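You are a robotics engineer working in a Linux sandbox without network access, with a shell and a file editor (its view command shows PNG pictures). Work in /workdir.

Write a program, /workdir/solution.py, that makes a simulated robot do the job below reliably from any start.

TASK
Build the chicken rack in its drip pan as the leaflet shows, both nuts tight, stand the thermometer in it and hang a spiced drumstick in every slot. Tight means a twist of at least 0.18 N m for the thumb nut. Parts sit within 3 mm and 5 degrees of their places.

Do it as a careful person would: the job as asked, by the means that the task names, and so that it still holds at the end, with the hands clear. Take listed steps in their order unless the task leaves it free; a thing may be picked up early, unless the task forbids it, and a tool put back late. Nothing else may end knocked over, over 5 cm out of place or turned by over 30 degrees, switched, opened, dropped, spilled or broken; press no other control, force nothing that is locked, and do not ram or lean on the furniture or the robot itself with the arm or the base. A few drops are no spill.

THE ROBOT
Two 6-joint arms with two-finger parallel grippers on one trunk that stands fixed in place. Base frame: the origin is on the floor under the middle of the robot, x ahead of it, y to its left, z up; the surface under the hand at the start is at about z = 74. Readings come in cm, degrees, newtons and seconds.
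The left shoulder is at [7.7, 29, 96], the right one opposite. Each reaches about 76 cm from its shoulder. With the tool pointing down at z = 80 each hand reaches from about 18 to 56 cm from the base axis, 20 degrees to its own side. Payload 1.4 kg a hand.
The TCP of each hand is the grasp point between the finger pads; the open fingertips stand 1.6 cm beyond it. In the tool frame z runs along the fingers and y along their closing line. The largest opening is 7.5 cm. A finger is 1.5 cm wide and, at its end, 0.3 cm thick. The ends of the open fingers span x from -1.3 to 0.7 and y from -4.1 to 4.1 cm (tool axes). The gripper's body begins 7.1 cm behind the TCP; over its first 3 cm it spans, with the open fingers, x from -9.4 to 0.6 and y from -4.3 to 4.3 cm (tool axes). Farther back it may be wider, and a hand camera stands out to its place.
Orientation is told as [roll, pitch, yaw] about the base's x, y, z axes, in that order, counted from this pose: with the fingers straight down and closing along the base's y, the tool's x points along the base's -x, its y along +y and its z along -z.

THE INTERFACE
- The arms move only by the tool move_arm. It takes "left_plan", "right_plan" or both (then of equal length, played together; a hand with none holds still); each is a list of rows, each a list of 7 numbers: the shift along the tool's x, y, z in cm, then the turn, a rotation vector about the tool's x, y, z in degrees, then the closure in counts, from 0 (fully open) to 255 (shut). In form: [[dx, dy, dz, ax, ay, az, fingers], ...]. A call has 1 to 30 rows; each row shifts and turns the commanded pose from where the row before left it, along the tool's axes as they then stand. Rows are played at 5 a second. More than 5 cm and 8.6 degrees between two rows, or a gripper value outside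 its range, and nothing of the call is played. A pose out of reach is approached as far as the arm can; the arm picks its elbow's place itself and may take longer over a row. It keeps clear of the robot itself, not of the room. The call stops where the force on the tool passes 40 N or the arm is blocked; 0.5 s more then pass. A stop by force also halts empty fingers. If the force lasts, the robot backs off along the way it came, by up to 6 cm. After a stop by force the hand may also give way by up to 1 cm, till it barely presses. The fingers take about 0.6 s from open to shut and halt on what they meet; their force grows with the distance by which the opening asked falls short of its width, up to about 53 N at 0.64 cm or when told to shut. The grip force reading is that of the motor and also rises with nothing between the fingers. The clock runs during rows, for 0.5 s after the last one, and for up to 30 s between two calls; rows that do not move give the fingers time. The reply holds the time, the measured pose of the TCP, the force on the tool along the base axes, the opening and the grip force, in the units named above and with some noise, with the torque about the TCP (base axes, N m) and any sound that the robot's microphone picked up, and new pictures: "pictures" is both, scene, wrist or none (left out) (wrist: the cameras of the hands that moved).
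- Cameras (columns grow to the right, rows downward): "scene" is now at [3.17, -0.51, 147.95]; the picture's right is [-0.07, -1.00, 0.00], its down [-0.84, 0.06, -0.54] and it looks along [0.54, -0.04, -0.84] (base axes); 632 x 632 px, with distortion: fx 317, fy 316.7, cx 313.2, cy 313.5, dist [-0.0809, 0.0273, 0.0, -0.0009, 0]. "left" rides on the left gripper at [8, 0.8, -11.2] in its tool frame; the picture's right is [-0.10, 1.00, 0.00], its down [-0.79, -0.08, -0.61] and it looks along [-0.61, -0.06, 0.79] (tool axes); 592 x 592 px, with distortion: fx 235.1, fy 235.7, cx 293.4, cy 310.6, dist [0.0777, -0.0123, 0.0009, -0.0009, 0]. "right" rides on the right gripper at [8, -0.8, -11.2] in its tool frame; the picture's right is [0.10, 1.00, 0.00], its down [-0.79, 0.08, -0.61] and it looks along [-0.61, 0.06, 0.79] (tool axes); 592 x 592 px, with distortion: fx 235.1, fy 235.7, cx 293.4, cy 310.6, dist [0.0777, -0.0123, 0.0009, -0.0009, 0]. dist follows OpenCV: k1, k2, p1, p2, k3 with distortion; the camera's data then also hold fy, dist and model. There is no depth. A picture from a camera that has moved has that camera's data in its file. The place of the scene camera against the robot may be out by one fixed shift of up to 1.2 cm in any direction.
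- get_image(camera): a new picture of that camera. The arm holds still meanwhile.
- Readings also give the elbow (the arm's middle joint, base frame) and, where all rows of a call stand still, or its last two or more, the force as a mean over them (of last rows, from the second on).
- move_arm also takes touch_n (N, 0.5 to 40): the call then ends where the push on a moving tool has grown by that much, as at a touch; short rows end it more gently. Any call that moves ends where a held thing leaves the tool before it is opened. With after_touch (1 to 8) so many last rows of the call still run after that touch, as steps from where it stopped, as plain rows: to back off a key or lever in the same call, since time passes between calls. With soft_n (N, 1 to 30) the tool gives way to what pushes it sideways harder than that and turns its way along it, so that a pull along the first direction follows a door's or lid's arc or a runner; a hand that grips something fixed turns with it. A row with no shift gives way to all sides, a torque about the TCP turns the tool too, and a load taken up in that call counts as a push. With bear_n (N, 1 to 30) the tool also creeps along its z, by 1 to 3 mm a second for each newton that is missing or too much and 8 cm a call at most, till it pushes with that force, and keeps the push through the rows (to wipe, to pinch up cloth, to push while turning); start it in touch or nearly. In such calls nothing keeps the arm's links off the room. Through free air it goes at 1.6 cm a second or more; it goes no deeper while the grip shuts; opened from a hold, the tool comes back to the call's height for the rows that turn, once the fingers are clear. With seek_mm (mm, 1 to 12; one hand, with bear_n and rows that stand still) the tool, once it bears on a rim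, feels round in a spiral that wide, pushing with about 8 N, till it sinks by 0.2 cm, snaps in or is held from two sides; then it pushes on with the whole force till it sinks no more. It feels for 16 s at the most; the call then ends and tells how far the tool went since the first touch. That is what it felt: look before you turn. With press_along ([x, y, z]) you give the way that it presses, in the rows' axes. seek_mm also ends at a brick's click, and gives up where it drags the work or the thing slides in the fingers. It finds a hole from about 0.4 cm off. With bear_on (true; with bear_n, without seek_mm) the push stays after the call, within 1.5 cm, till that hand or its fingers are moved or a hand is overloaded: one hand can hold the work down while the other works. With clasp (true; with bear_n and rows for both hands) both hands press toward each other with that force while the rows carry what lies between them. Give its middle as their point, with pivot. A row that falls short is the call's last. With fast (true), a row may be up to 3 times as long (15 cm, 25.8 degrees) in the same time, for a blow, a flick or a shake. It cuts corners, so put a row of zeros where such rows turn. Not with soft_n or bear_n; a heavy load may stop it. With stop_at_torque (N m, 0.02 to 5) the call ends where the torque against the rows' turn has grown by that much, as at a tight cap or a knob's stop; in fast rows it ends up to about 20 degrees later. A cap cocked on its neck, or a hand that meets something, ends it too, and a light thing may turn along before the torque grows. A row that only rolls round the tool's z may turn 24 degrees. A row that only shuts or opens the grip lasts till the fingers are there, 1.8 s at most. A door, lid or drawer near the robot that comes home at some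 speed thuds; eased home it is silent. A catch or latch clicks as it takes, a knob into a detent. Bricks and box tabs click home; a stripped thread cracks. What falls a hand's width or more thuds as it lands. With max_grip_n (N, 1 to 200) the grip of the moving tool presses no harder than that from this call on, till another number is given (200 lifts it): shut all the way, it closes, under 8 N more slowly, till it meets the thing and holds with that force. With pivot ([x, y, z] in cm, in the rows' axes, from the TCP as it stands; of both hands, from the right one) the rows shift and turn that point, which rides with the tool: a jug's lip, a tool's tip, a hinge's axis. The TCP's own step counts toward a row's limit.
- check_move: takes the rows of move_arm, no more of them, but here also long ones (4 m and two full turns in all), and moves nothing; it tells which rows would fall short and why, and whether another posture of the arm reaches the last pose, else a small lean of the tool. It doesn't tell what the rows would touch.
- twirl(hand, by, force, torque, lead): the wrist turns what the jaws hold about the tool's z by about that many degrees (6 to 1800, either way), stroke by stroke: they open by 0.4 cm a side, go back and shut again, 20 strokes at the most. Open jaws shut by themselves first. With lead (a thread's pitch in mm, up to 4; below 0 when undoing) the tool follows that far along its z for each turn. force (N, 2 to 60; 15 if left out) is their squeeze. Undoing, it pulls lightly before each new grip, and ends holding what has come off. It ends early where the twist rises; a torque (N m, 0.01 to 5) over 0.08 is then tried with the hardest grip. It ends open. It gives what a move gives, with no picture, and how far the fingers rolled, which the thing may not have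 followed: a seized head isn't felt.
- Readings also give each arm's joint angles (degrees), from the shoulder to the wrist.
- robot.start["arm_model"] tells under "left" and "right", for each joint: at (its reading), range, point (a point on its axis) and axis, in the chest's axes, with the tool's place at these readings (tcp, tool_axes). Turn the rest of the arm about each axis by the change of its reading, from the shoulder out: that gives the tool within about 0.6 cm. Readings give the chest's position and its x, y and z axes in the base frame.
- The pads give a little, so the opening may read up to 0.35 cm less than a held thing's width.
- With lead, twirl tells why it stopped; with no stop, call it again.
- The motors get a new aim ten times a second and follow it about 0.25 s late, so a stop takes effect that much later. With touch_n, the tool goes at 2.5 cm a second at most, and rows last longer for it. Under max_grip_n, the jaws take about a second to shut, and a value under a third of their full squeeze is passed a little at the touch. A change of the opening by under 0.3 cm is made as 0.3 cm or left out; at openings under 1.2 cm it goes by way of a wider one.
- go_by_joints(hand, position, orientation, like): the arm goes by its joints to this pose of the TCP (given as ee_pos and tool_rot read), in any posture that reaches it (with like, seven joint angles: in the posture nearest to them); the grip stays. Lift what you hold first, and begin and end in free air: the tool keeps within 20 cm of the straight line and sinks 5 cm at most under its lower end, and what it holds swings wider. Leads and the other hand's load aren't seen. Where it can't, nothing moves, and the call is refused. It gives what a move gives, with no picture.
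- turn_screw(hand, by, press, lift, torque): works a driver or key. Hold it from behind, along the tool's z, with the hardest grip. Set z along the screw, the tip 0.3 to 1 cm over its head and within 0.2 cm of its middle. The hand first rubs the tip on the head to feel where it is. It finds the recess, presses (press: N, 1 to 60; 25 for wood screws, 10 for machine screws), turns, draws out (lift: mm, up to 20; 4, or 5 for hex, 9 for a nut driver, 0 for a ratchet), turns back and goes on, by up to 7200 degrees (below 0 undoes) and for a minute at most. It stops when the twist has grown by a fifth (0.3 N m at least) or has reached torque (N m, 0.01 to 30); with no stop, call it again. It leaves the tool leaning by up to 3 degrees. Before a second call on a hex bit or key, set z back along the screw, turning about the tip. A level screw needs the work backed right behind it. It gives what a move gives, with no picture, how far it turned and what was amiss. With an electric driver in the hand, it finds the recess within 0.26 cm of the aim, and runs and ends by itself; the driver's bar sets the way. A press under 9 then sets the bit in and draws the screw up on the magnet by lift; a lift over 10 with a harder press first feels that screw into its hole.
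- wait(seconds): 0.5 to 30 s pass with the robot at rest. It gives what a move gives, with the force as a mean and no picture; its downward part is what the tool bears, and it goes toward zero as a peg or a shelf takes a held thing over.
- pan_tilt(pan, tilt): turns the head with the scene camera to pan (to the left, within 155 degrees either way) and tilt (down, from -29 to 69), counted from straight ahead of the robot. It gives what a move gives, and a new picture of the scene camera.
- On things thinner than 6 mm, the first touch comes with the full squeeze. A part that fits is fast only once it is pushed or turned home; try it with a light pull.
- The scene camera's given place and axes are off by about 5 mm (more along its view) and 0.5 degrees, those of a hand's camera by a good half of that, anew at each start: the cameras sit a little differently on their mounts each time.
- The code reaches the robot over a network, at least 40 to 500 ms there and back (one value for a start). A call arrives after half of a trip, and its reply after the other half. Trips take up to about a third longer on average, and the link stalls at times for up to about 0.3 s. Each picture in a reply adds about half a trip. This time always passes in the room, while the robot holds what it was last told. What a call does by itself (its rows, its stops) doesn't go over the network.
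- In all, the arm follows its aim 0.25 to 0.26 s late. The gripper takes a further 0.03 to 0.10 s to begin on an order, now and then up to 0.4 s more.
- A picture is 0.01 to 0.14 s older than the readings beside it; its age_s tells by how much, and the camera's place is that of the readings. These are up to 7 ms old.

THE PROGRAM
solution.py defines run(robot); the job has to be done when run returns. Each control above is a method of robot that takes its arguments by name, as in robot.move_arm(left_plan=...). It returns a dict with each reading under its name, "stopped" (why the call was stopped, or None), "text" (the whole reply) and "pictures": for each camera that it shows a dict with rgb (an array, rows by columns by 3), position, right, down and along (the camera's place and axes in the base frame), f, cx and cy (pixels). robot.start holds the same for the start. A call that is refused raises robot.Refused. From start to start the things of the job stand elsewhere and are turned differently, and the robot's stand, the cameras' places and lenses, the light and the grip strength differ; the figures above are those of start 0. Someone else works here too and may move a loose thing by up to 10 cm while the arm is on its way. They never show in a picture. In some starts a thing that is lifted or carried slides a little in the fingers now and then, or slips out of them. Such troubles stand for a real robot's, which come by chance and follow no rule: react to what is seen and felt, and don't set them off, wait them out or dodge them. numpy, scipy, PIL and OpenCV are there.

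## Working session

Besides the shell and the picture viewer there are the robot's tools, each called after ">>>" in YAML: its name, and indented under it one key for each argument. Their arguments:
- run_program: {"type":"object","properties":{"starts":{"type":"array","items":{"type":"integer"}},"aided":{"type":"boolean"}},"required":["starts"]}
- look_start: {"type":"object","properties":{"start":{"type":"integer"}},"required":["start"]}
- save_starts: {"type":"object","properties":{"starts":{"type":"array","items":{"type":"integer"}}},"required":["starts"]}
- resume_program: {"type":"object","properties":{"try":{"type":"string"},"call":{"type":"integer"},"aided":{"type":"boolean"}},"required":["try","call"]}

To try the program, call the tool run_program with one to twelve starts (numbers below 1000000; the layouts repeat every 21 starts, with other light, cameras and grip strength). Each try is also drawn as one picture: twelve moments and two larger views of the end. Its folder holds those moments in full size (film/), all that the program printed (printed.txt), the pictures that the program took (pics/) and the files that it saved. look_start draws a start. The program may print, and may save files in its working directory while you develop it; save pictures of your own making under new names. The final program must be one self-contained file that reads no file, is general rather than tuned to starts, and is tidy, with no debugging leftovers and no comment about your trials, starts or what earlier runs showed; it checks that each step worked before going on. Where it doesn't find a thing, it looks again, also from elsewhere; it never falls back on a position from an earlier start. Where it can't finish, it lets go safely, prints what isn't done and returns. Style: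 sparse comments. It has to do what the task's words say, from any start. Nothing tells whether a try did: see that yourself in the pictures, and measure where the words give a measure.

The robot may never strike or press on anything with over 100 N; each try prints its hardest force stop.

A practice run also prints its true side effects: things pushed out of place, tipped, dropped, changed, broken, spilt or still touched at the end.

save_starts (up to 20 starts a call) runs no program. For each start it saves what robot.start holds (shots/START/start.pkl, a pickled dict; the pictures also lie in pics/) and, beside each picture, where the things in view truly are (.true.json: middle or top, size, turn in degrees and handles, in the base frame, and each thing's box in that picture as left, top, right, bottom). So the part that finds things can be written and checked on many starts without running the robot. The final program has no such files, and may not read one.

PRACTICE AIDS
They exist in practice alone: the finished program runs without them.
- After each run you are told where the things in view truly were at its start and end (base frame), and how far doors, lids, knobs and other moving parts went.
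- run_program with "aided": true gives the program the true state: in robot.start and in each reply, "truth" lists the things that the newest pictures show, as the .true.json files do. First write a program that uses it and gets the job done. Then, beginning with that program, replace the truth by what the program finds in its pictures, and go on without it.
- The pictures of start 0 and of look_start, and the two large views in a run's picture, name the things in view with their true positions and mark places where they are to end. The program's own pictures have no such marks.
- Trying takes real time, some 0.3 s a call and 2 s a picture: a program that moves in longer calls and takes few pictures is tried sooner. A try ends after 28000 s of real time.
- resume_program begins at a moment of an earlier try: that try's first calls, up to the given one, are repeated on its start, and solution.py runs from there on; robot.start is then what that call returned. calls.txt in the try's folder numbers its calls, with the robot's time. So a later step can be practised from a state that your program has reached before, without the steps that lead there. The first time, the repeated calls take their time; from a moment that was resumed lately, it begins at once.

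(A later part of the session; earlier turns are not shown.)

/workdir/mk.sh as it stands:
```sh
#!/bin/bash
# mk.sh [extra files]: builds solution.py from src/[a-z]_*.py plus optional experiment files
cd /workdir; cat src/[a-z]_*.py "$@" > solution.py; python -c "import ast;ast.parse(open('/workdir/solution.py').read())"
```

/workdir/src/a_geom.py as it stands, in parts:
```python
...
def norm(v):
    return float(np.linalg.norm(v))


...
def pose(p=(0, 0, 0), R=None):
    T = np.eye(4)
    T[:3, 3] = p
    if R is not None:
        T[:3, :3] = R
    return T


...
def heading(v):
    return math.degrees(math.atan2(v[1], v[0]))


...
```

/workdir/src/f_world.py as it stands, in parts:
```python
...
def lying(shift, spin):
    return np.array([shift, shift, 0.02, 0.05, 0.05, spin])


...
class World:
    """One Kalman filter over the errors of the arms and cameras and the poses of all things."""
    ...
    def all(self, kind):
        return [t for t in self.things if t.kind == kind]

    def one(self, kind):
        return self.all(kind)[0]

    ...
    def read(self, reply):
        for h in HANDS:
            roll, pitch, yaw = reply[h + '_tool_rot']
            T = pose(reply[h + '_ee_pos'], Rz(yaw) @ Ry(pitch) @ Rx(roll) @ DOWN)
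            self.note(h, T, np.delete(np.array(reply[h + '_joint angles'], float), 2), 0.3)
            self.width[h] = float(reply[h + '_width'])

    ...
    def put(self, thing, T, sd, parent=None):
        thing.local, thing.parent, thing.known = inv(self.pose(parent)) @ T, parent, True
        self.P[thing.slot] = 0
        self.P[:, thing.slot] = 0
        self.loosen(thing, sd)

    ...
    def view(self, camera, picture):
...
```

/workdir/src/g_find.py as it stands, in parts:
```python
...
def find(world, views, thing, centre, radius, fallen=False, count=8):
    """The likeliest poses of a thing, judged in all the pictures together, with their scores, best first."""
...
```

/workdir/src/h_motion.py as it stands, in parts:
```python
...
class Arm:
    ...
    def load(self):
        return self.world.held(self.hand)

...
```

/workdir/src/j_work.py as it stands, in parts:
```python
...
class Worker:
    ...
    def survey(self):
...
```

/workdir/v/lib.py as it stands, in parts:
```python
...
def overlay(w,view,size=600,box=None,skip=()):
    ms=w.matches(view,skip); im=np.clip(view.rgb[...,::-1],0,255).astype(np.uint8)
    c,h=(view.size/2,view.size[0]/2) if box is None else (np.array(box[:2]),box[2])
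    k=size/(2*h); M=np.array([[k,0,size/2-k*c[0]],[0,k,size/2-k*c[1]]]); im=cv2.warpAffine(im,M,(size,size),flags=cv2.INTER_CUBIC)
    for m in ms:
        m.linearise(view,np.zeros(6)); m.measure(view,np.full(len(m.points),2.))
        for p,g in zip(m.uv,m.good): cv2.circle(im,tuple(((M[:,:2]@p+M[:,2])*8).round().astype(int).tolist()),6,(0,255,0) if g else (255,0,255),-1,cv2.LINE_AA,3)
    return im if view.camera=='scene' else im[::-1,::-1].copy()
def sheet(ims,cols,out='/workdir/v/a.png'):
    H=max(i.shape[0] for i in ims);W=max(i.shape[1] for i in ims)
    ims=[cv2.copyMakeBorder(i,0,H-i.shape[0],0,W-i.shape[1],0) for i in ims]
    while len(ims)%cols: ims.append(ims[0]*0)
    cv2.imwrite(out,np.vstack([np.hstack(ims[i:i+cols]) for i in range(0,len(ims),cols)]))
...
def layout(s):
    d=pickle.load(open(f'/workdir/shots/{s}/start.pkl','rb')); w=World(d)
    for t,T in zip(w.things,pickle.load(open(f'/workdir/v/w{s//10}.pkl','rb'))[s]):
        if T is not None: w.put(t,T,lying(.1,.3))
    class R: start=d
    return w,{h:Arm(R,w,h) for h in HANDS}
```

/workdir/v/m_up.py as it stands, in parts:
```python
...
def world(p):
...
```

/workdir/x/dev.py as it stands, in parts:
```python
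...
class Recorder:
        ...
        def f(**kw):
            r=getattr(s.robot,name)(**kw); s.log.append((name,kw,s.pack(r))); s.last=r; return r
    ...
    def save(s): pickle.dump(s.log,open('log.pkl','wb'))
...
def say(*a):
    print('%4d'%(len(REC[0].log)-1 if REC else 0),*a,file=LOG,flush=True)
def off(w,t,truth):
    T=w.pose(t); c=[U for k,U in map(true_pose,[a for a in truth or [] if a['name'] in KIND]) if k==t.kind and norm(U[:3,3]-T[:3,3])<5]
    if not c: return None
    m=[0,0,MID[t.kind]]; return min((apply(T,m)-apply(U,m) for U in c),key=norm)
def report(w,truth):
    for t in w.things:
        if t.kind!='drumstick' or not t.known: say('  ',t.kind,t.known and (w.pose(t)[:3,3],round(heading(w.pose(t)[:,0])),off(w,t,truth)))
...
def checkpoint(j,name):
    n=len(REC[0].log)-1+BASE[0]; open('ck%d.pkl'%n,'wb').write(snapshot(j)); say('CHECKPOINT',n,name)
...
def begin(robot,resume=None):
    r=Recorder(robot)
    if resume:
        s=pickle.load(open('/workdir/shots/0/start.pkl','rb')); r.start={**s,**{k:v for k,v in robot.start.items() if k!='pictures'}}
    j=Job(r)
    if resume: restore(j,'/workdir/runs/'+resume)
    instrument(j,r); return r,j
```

View /workdir/start0/pics/000_scene.png

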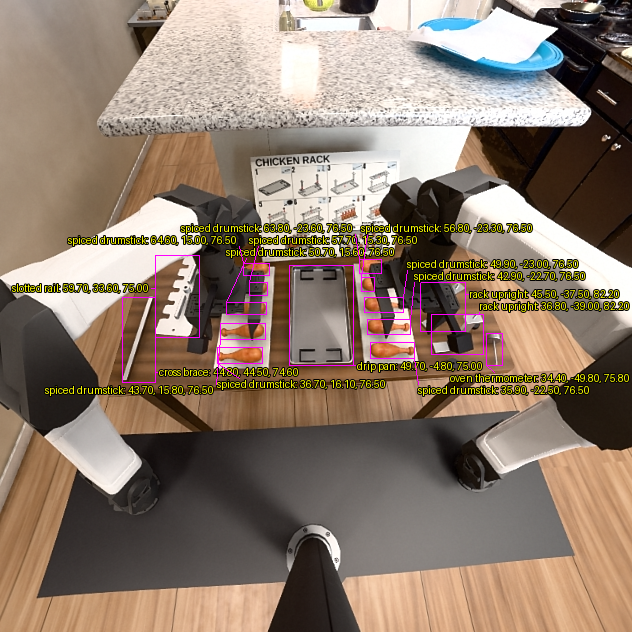

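```bash
cd /workdir; cat v/t14.py v/t8.py v/mkworlds.py v/show.py; cat > v/t15.py <<'E'
exec(open('/workdir/v/lib.py').read())
for s in range(20):
    w,arms=layout(s); f=lambda t:'(%.0f,%.0f,%d)'%(*w.pose(t)[:2,3],heading(w.pose(t)[:,2] if t.kind in('drumstick','thermometer') else w.pose(t)[:,0])) if t.known else '?'
    d=sorted(w.all('drumstick'),key=lambda t:t.local[0,3])
    print(s,'edge %.0f'%(w.one('table').local[0,3]-35),*[k[:2]+''.join(f(t) for t in w.all(k)) for k in ('pan','upright','nut','thermometer','rail','brace','board')],'dr',f(d[0]),f(d[-1]))
E
v/py v/t15.py
```

```text
exec(open('/workdir/v/t8.py').read().split("if __name__")[0])
G=GRIPS['drumstick']
for s in map(int,sys.argv[1:]):
    w,A=layout(s); P=built(w,6); w.put(w.one('thermometer'),P@pose((0,0,14.2)),lying(.1,.1)); t0=time.time()
    for side,h in ((-1,'right'),(1,'left')):
        D=sorted((t for t in w.all('drumstick') if t.known and side*(t.local[1,3]-P[1,3])>0),key=lambda t:t.local[0,3]); a=A[h]
        S=[]
        for t in D[1:3]+D[:1]+D[3:]: S.append(reaches(a,t,[shifted(t.local,3*Z),t.local],1.6)); t.known=False
        S=S[2:]
        E=[reaches(a,D[0],[P@pose((x,side*y,15.15+PLATE-4.48+.9)) for y in (7.5,5,3.15)],1.0) for x in SLOTS]
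        def best(s,e):
            c=[(s[i].cost+e[i].cost+G[i].cost,i) for i in s if i in e]
            return '%s%.0f'%({2.25:'k',1.25:'n',3.8:'m'}[G[min(c)[1]].width],min(c)[0]) if c else '--'
        print(s,h[0],D[4].local[:2,3].round(),'pick',[len(x) for x in S],'hang',[len(x) for x in E],' | '.join(' '.join(best(x,e) for e in E) for x in S))
exec(open('/workdir/v/lib.py').read())
def built(w,n):
    pan=w.one('pan'); P=w.pose(pan); P=P@pose(R=Rz(0 if P[0,0]>0 else 180))
    L=[(w.all('upright')[0],(SPAN,0,FLOOR)),(w.all('upright')[1],(-SPAN,0,FLOOR)),(w.one('brace'),(0,0,2.15)),(w.one('rail'),(0,0,15.15)),(w.all('nut')[0],(SPAN,0,15.45)),(w.all('nut')[1],(-SPAN,0,15.45))]
    for t,p in L[:n]: w.put(t,P@pose(p),lying(.1,.1))
    return P
if __name__=='__main__':
  for s in range(20):
    w,A=layout(s); P=built(w,2); t=w.one('brace'); G=P@pose((0,0,2.15)); now=w.pose(t)
    a=A['left']; S=reaches(a,t,[shifted(now,3*Z),now],1.6); out=[]
    for way in [[pose((0,0,1.8))]]+[[pose((0,y,6),Ry(p)),pose((0,0,5),Ry(p)),pose((0,0,1.8))] for y in (4,-4) for p in (13,-13)]:
        E=reaches(a,t,[G@T for T in way]+[G],1.0); c=[S[i].cost+E[i].cost+GRIPS['brace'][i].cost for i in S if i in E]
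        out.append('%d/%d %.1f'%(len(E),len(c),min(c,default=99)))
    print(s,P[:2,3].round(),len(S),out)
from lib import *
out={}
for s in map(int,sys.argv[2:]):
    d=pickle.load(open(f'../shots/{s}/start.pkl','rb')); w=World(d); v=View('scene',d['pictures']['scene']); F=Finder(w,v)
    for t in {(t['name'],tuple(t['centre'])):t for c in ('scene','left','right') for t in json.load(open(f'../shots/{s}/pics/000_{c}.true.json'))['things']}.values():
        k,T=true_pose(t); w.put(next(a for a in w.all(k) if not a.known),T,lying(.04,.3))
    for k in ('table','leaflet','board','block','nut'):
        for t in w.all(k):
            if not t.known: f=F.search(t,(58,0) if k=='table' else (50,-30) if k in('nut','block') else (50,0),25 if k=='table' else 40); w.put(t,f[0][1],lying(1,4))
    out[s]=[(t.local if t.known else None) for t in w.things]
    P=w.one('pan').local[:2,3]; print(s,P,[ (k[:2],(w.one(k).local[:2,3]-(P if k!='block' else w.one('table').local[:2,3])).round(1).tolist(),round(heading(w.one(k).local[:,0]))) for k in('table','leaflet','block')],[t.kind for t in w.things if not t.known])
pickle.dump(out,open(sys.argv[1],'wb'))
# show.py run size call[:kind[:half]] ... : overlays of the logged world on logged pictures
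exec(open('/workdir/v/lib.py').read())
def world_at(r):
    w=World(pickle.load(open('/workdir/shots/0/start.pkl','rb'))); (cam,p),=r['pictures'].items()
    things,w.x,rd=r['world'][:3]; w.q,w.side,w.width,w.head=rd
    for t,(k,par,loc) in zip(w.things,things): t.known,t.local,t.parent=k,loc,w.things[par] if isinstance(par,int) else par
    v=View(cam,p); v.readings=rd
    if len(r['world'])>3: w.mount=r['world'][3]
    return w,v
if __name__=='__main__':
    want=[a.split(':') for a in sys.argv[3:]]; size=int(sys.argv[2]); R={}; ims=[]
    for i,(n,kw,r) in enumerate(load_log(sys.argv[1])):
        if i==0 and len(r.get('pictures') or ())==3: mount=World(r).mount
        if str(i) in [a[0] for a in want]: R[i]=r
    for a in want:
        w,v=world_at(R[int(a[0])]); box=None
        if len(R[int(a[0])]['world'])==3: w.mount=mount
        if len(a)>1 and a[1]:
            k=a[1].split(','); t=(w.held('left') or w.held('right')) if k[0]=='h' else k[0] if k[0] in HANDS else w.all(k[0].rstrip('0123456789'))[int(k[0][-1]) if k[0][-1].isdigit() else 0]
            box=(*v.project(apply(inv(w.camera(v.camera)[0])@w.pose(t),[float(x) for x in k[1:]] or (0,0,0))),int(a[2]) if len(a)>2 else 100)
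        ims.append(overlay(w,v,size,box,w.things if len(a)>3 else ()))
    sheet(ims,max(1,min(len(ims),1500//size)))
0 edge 30 pa(50,-5,-2) up(37,-39,3)(46,-38,29) nu(32,-37,0)(42,-41,0) th(34,-50,-14) ra(60,34,-8) br(45,44,-3) bo(51,-23,-3)(52,15,-2) dr (36,-22,-92) (65,15,88)
1 edge 29 pa(53,-4,-1) up(38,-43,6)(44,-41,0) nu(32,-37,0)(66,-8,0) th(52,-47,-26) ra(47,32,-4) br(54,44,14) bo(51,-25,3)(52,14,2) dr (37,-26,-86) (65,16,92)
2 edge 19 pa(39,-5,-2) up(28,-38,13)(36,-46,12) nu(81,-28,0)(85,-28,0) th(44,-36,67) ra(39,33,1) br(34,46,-164) bo(41,-22,0)(39,17,-1) dr (24,17,88) (54,-23,-90)
3 edge 23 pa(45,-10,177) up(34,-48,11)(40,-47,-2) nu(49,-51,0)(31,-13,0) th(27,-48,-84) ra(44,29,-3) br(49,39,3) bo(45,-29,-5)(46,14,-3) dr (32,-29,-95) (61,13,86)
4 edge 19 pa(36,-5,10) up(23,-44,6)(31,-46,-12) nu(64,-36,0)(50,-6,0) th(55,-50,-139) ra(38,29,3) br(35,41,-1) bo(37,-26,-2)(33,14,-1) dr (20,15,89) (50,-27,-92)
5 edge 29 pa(53,-2,0) up(36,-40,11)(52,-39,-23) nu(43,-42,0)(38,-35,0) th(69,-45,44) ra(49,33,1) br(53,44,-14) bo(51,17,2)(32,-25,4) dr (36,-25,-87) (65,18,93)
6 edge 23 pa(43,-2,8) up(34,-43,4)(42,-38,22) nu(25,-15,0)(72,-31,0) th(57,-52,-131) ra(45,34,4) br(50,43,-173) bo(46,-21,1)(45,18,0) dr (31,18,91) (60,-21,-89)
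7 edge 19 pa(41,-2,-172) up(26,-45,-25)(39,-41,-13) nu(65,-33,0)(60,-32,0) th(62,-42,-62) ra(48,33,-3) br(50,45,13) bo(40,-24,1)(33,18,1) dr (25,-25,-89) (54,18,92)
8 edge 19 pa(42,-3,1) up(26,-38,29)(36,-42,-1) nu(45,-35,0)(62,-31,0) th(51,-49,26) ra(49,32,-3) br(36,43,4) bo(38,-22,0)(42,15,0) dr (24,-22,-89) (56,15,91)
9 edge 34 pa(54,-5,-1) up(44,-42,-12)(52,-44,24) nu(41,-1,0)(54,-56,0) th(76,-47,15) ra(56,30,5) br(55,41,173) bo(55,-26,-1)(57,13,0) dr (40,-25,-91) (70,14,90)
10 edge 34 pa(56,-3,4) up(43,-46,11)(57,-46,9) nu(50,-43,0)(40,-36,0) th(75,-36,-66) ra(54,35,-4) br(51,46,-8) bo(56,-22,0)(58,18,-1) dr (41,-22,-90) (70,18,88)
11 edge 25 pa(47,-2,-1) up(32,-36,22)(43,-38,7) nu(42,-48,0)(29,-47,0) th(68,-40,-125) ra(44,34,4) br(41,44,-3) bo(37,27,91)(29,-24,7) dr (33,18,86) (61,-20,-84)
12 edge 19 pa(39,-2,178) up(25,-40,14)(34,-40,3) nu(25,-50,0)(37,-31,0) th(41,-47,136) ra(42,33,-7) br(44,43,3) bo(42,16,0)(42,-22,2) dr (28,16,90) (56,-22,-87)
13 edge 29 pa(49,-3,0) up(34,-44,-3)(39,-43,-4) nu(53,-48,0)(62,-7,0) th(66,-52,117) ra(48,34,0) br(44,44,5) bo(53,-24,1)(50,18,6) dr (35,17,96) (65,-24,-88)
14 edge 19 pa(43,-1,0) up(26,-38,3)(34,-38,-13) nu(44,-39,0)(56,-5,0) th(56,-34,-12) ra(38,34,-13) br(37,46,177) bo(42,-22,5)(36,17,2) dr (27,17,90) (56,-21,-85)
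15 edge 25 pa(45,-3,0) up(32,-46,1)(40,-40,1) nu(45,-39,0)(58,0,0) th(65,-33,31) ra(56,31,-6) br(43,42,4) bo(49,14,0)(45,-24,3) dr (29,-25,-86) (61,15,90)
16 edge 19 pa(41,-4,4) up(26,-43,-12)(38,-37,-19) nu(54,-6,0)(54,1,0) th(63,-43,-29) ra(40,32,-171) br(34,45,-168) bo(39,-23,-1)(40,14,-1) dr (26,-23,-91) (54,14,90)
17 edge 28 pa(52,-6,-1) up(36,-40,-3)(49,-41,19) nu(49,-47,0)(42,-32,0) th(37,-50,88) ra(54,33,-14) br(45,46,173) bo(51,14,-2)(52,-21,1) dr (37,14,87) (66,-23,-89)
18 edge 20 pa(37,-2,1) up(25,-45,20)(43,-42,13) nu(35,-39,0)(44,-35,0) th(64,-45,51) ra(46,35,-3) br(44,46,-1) bo(41,-25,0)(38,30,-89) dr (24,19,87) (54,-26,-89)
19 edge 20 pa(38,-3,7) up(25,-42,1)(34,-46,2) nu(43,-39,0)(82,-29,0) th(35,-35,-12) ra(41,32,4) br(42,45,159) bo(41,-22,0)(39,16,0) dr (25,17,90) (55,-22,-89)
```

```bash
cd /workdir; cat > v/t16.py <<'E'
exec(open('/workdir/v/lib.py').read())
ims=[]
for s in range(20):
    w0,_=layout(s); d=pickle.load(open(f'/workdir/shots/{s}/start.pkl','rb')); w=World(d); v=w.view('scene',d['pictures']['scene'])
    t=w.one('table'); f=find(w,[v],t,(55,0),25,count=7)
    print(s,'old',w0.one('table').local[:2,3],'leaf',w0.one('leaflet').local[:2,3],'block',w0.one('block').local[:2,3],' '.join('%.2f(%.1f,%.1f)'%(a,*T[:2,3]) for a,T in f[:3]))
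    if s in (0,2,9,13): w.put(t,f[0][1],lying(1,1)); ims.append(overlay(w,v,700,(316,260,260)))
sheet(ims,2)
E
v/py v/t16.py
```

```text
0 old [64.94 -2.87] leaf [70.31 -9.83] block [ 63.67 -50.37] 0.16(65.0,13.7) 0.14(64.9,8.0) 0.13(64.9,-19.5)
1 old [63.62 -3.34] leaf [71.24 -8.27] block [ 63.15 -44.62] 0.35(63.3,-3.4) 0.24(63.5,-6.8) 0.24(63.8,-20.9)
2 old [54.26 -2.28] leaf [65.37  1.12] block [ 75.9  -24.89] 0.17(54.4,22.6) 0.14(54.4,18.6) 0.13(54.4,10.9)
3 old [58.08 -6.69] leaf [67.38  1.56] block [ 21.88 -31.85] 0.30(58.1,-6.7) 0.26(55.5,-6.7) 0.23(58.1,-12.2)
4 old [53.84 -7.73] leaf [56.53 -3.39] block [ 29.13 -60.86] 0.22(48.2,-7.9) 0.17(50.7,-7.9) 0.17(36.3,-7.9)
5 old [63.6  -2.31] leaf [72.56  6.89] block [ 87.63 -18.93] 0.16(63.5,-14.1) 0.13(63.5,-17.9) 0.13(64.2,12.9)
6 old [58.36 -2.43] leaf [66.48 -1.8 ] block [ 49.63 -55.26] 0.25(58.3,-0.9) 0.24(58.4,-8.6) 0.21(58.4,-18.3)
7 old [54.16 -1.86] leaf [64.64 -2.29] block [ 21.78 -37.33] 0.22(54.2,-2.1) 0.19(54.2,-13.1) 0.19(54.3,-19.2)
8 old [53.87 -2.78] leaf [61.32  3.07] block [ 24.47 -55.79] 0.25(53.9,-3.1) 0.22(54.0,-8.5) 0.21(54.0,-10.8)
9 old [68.91 -8.36] leaf [79.56 -3.34] block [ 65.83 -46.63] 0.36(69.0,-8.4) 0.26(45.5,-8.2) 0.26(54.4,-8.2)
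10 old [69.26 -2.27] leaf [76.96  5.32] block [ 68.79 -43.41] 0.40(69.2,-2.3) 0.28(69.2,-5.7) 0.27(69.2,12.7)
11 old [59.78 -3.33] leaf [69.53  7.62] block [ 55.71 -41.63] 0.14(59.8,-19.3) 0.13(59.8,19.9) 0.13(59.7,-24.8)
12 old [54.47 -2.76] leaf [ 61.82 -13.65] block [ 65.26 -41.39] 0.17(52.3,-2.9) 0.17(52.2,3.7) 0.16(52.3,11.7)
13 old [64.45 -2.14] leaf [73.69 -1.  ] block [ 36.56 -54.07] 0.35(64.4,-2.1) 0.27(64.5,-7.3) 0.25(64.4,-12.9)
14 old [54.01 -2.63] leaf [64.    1.85] block [ 25.39 -55.69] 0.20(53.6,-2.6) 0.15(53.6,-10.1) 0.14(53.6,-5.6)
15 old [59.7  -2.85] leaf [67.78 -5.92] block [ 59.83 -44.12] 0.32(59.7,-2.8) 0.23(59.7,-10.9) 0.21(59.8,4.0)
16 old [53.77 22.38] leaf [61.16 -4.72] block [ 70.43 -31.32] 0.18(53.8,22.3) 0.10(53.9,15.7) 0.10(53.9,10.2)
17 old [62.81 -1.38] leaf [71.16  1.06] block [ 74.36 -23.12] 0.26(62.8,-1.4) 0.24(62.9,5.2) 0.23(62.8,13.5)
18 old [54.67 -1.55] leaf [ 59.28 -11.06] block [ 35.03 -12.81] 0.13(54.3,19.9) 0.09(54.1,-21.6) 0.06(54.5,-4.5)
19 old [54.55 -3.05] leaf [60.01  3.17] block [ 76.28 -23.82] 0.07(53.6,22.2) 0.06(57.1,-21.0) 0.04(58.9,-1.7)
```

View /workdir/v/a.png

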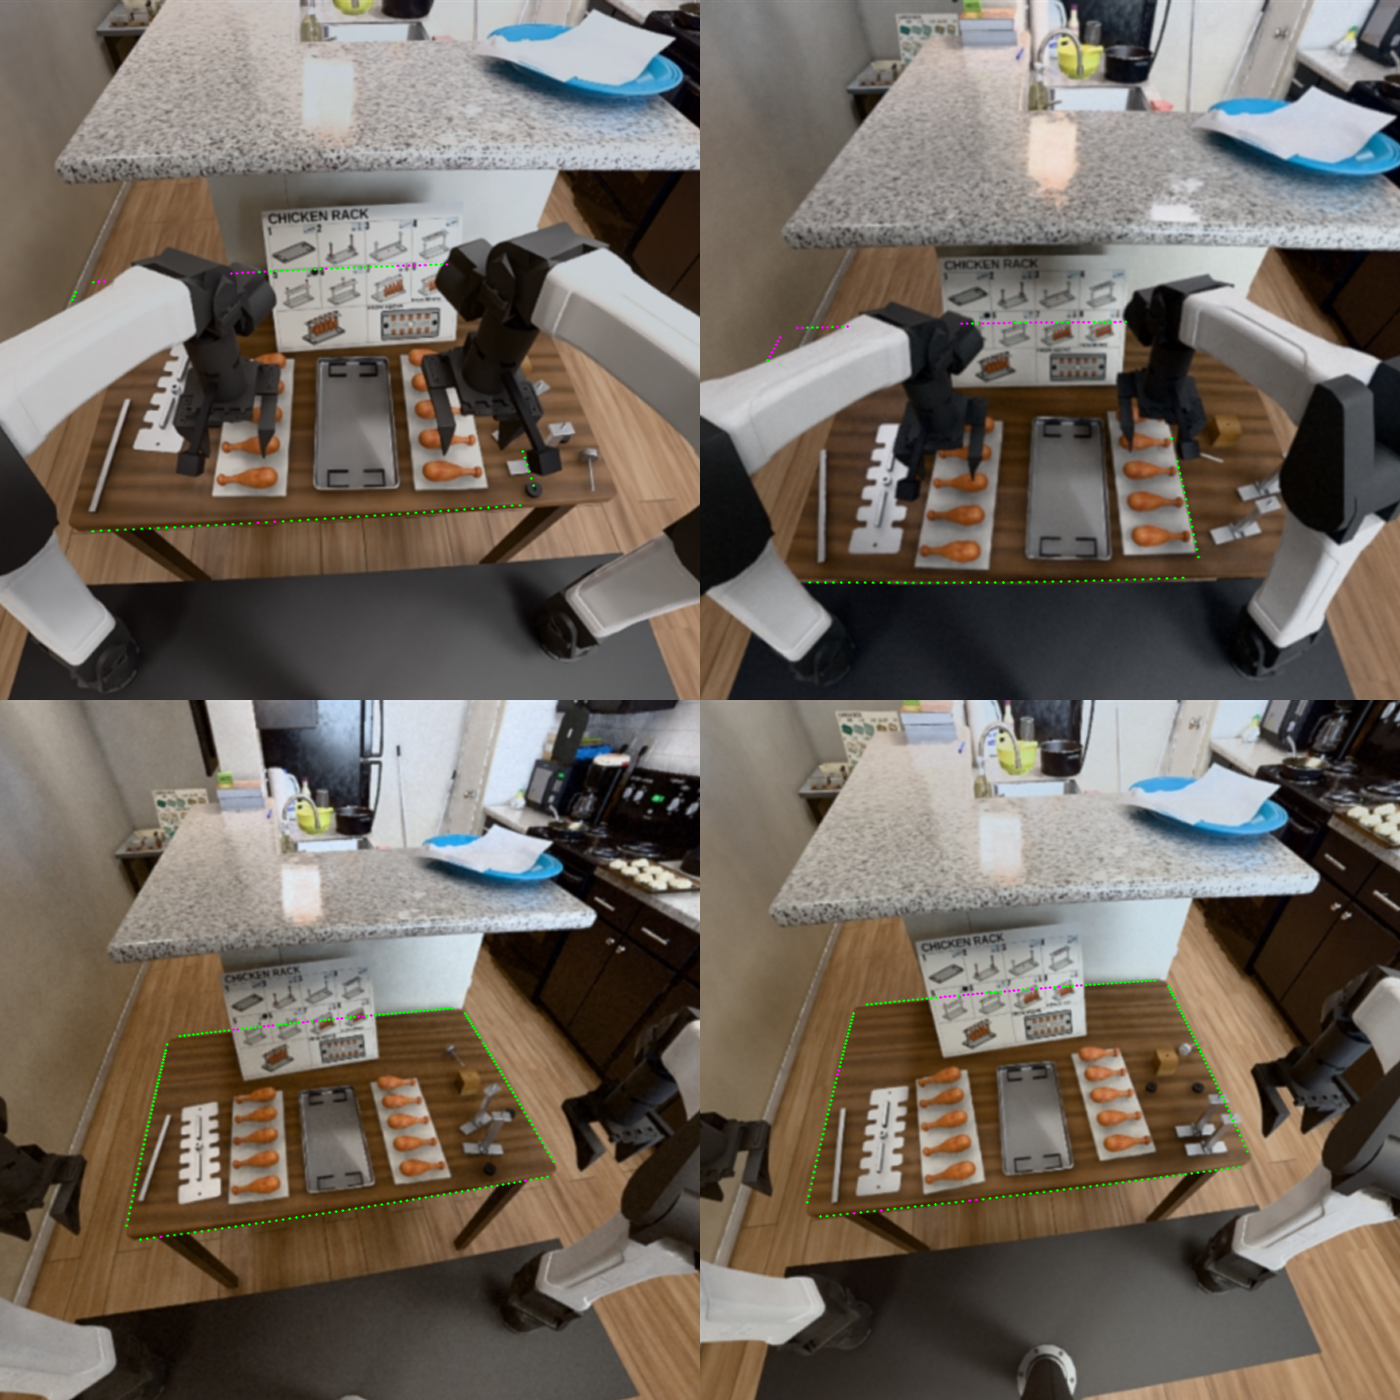

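```bash
cd /workdir; cat > x/e8.py <<'E'

def run(robot):
    r, j = begin(robot); t0=time.time()
    try:
        j.survey(); checkpoint(j,'survey')
        truth={(t['name'],tuple(t['centre'])):t for n,k,a in r.log for t in a.get('truth') or []}.values()
        report(j.world,truth); say('drums',[None if off(j.world,t,truth) is None else round(norm(off(j.world,t,truth)),1) for t in j.world.all('drumstick')])
        say('time',r.last.get('time'),j.arms['right'].reply['time'],time.time()-t0,time.strftime('%X'))
    except Exception: say(traceback.format_exc()); print(traceback.format_exc()[-100:])
    r.save()
E
./mk.sh x/dev.py x/job.py x/e8.py
```

```text
(no output)
```

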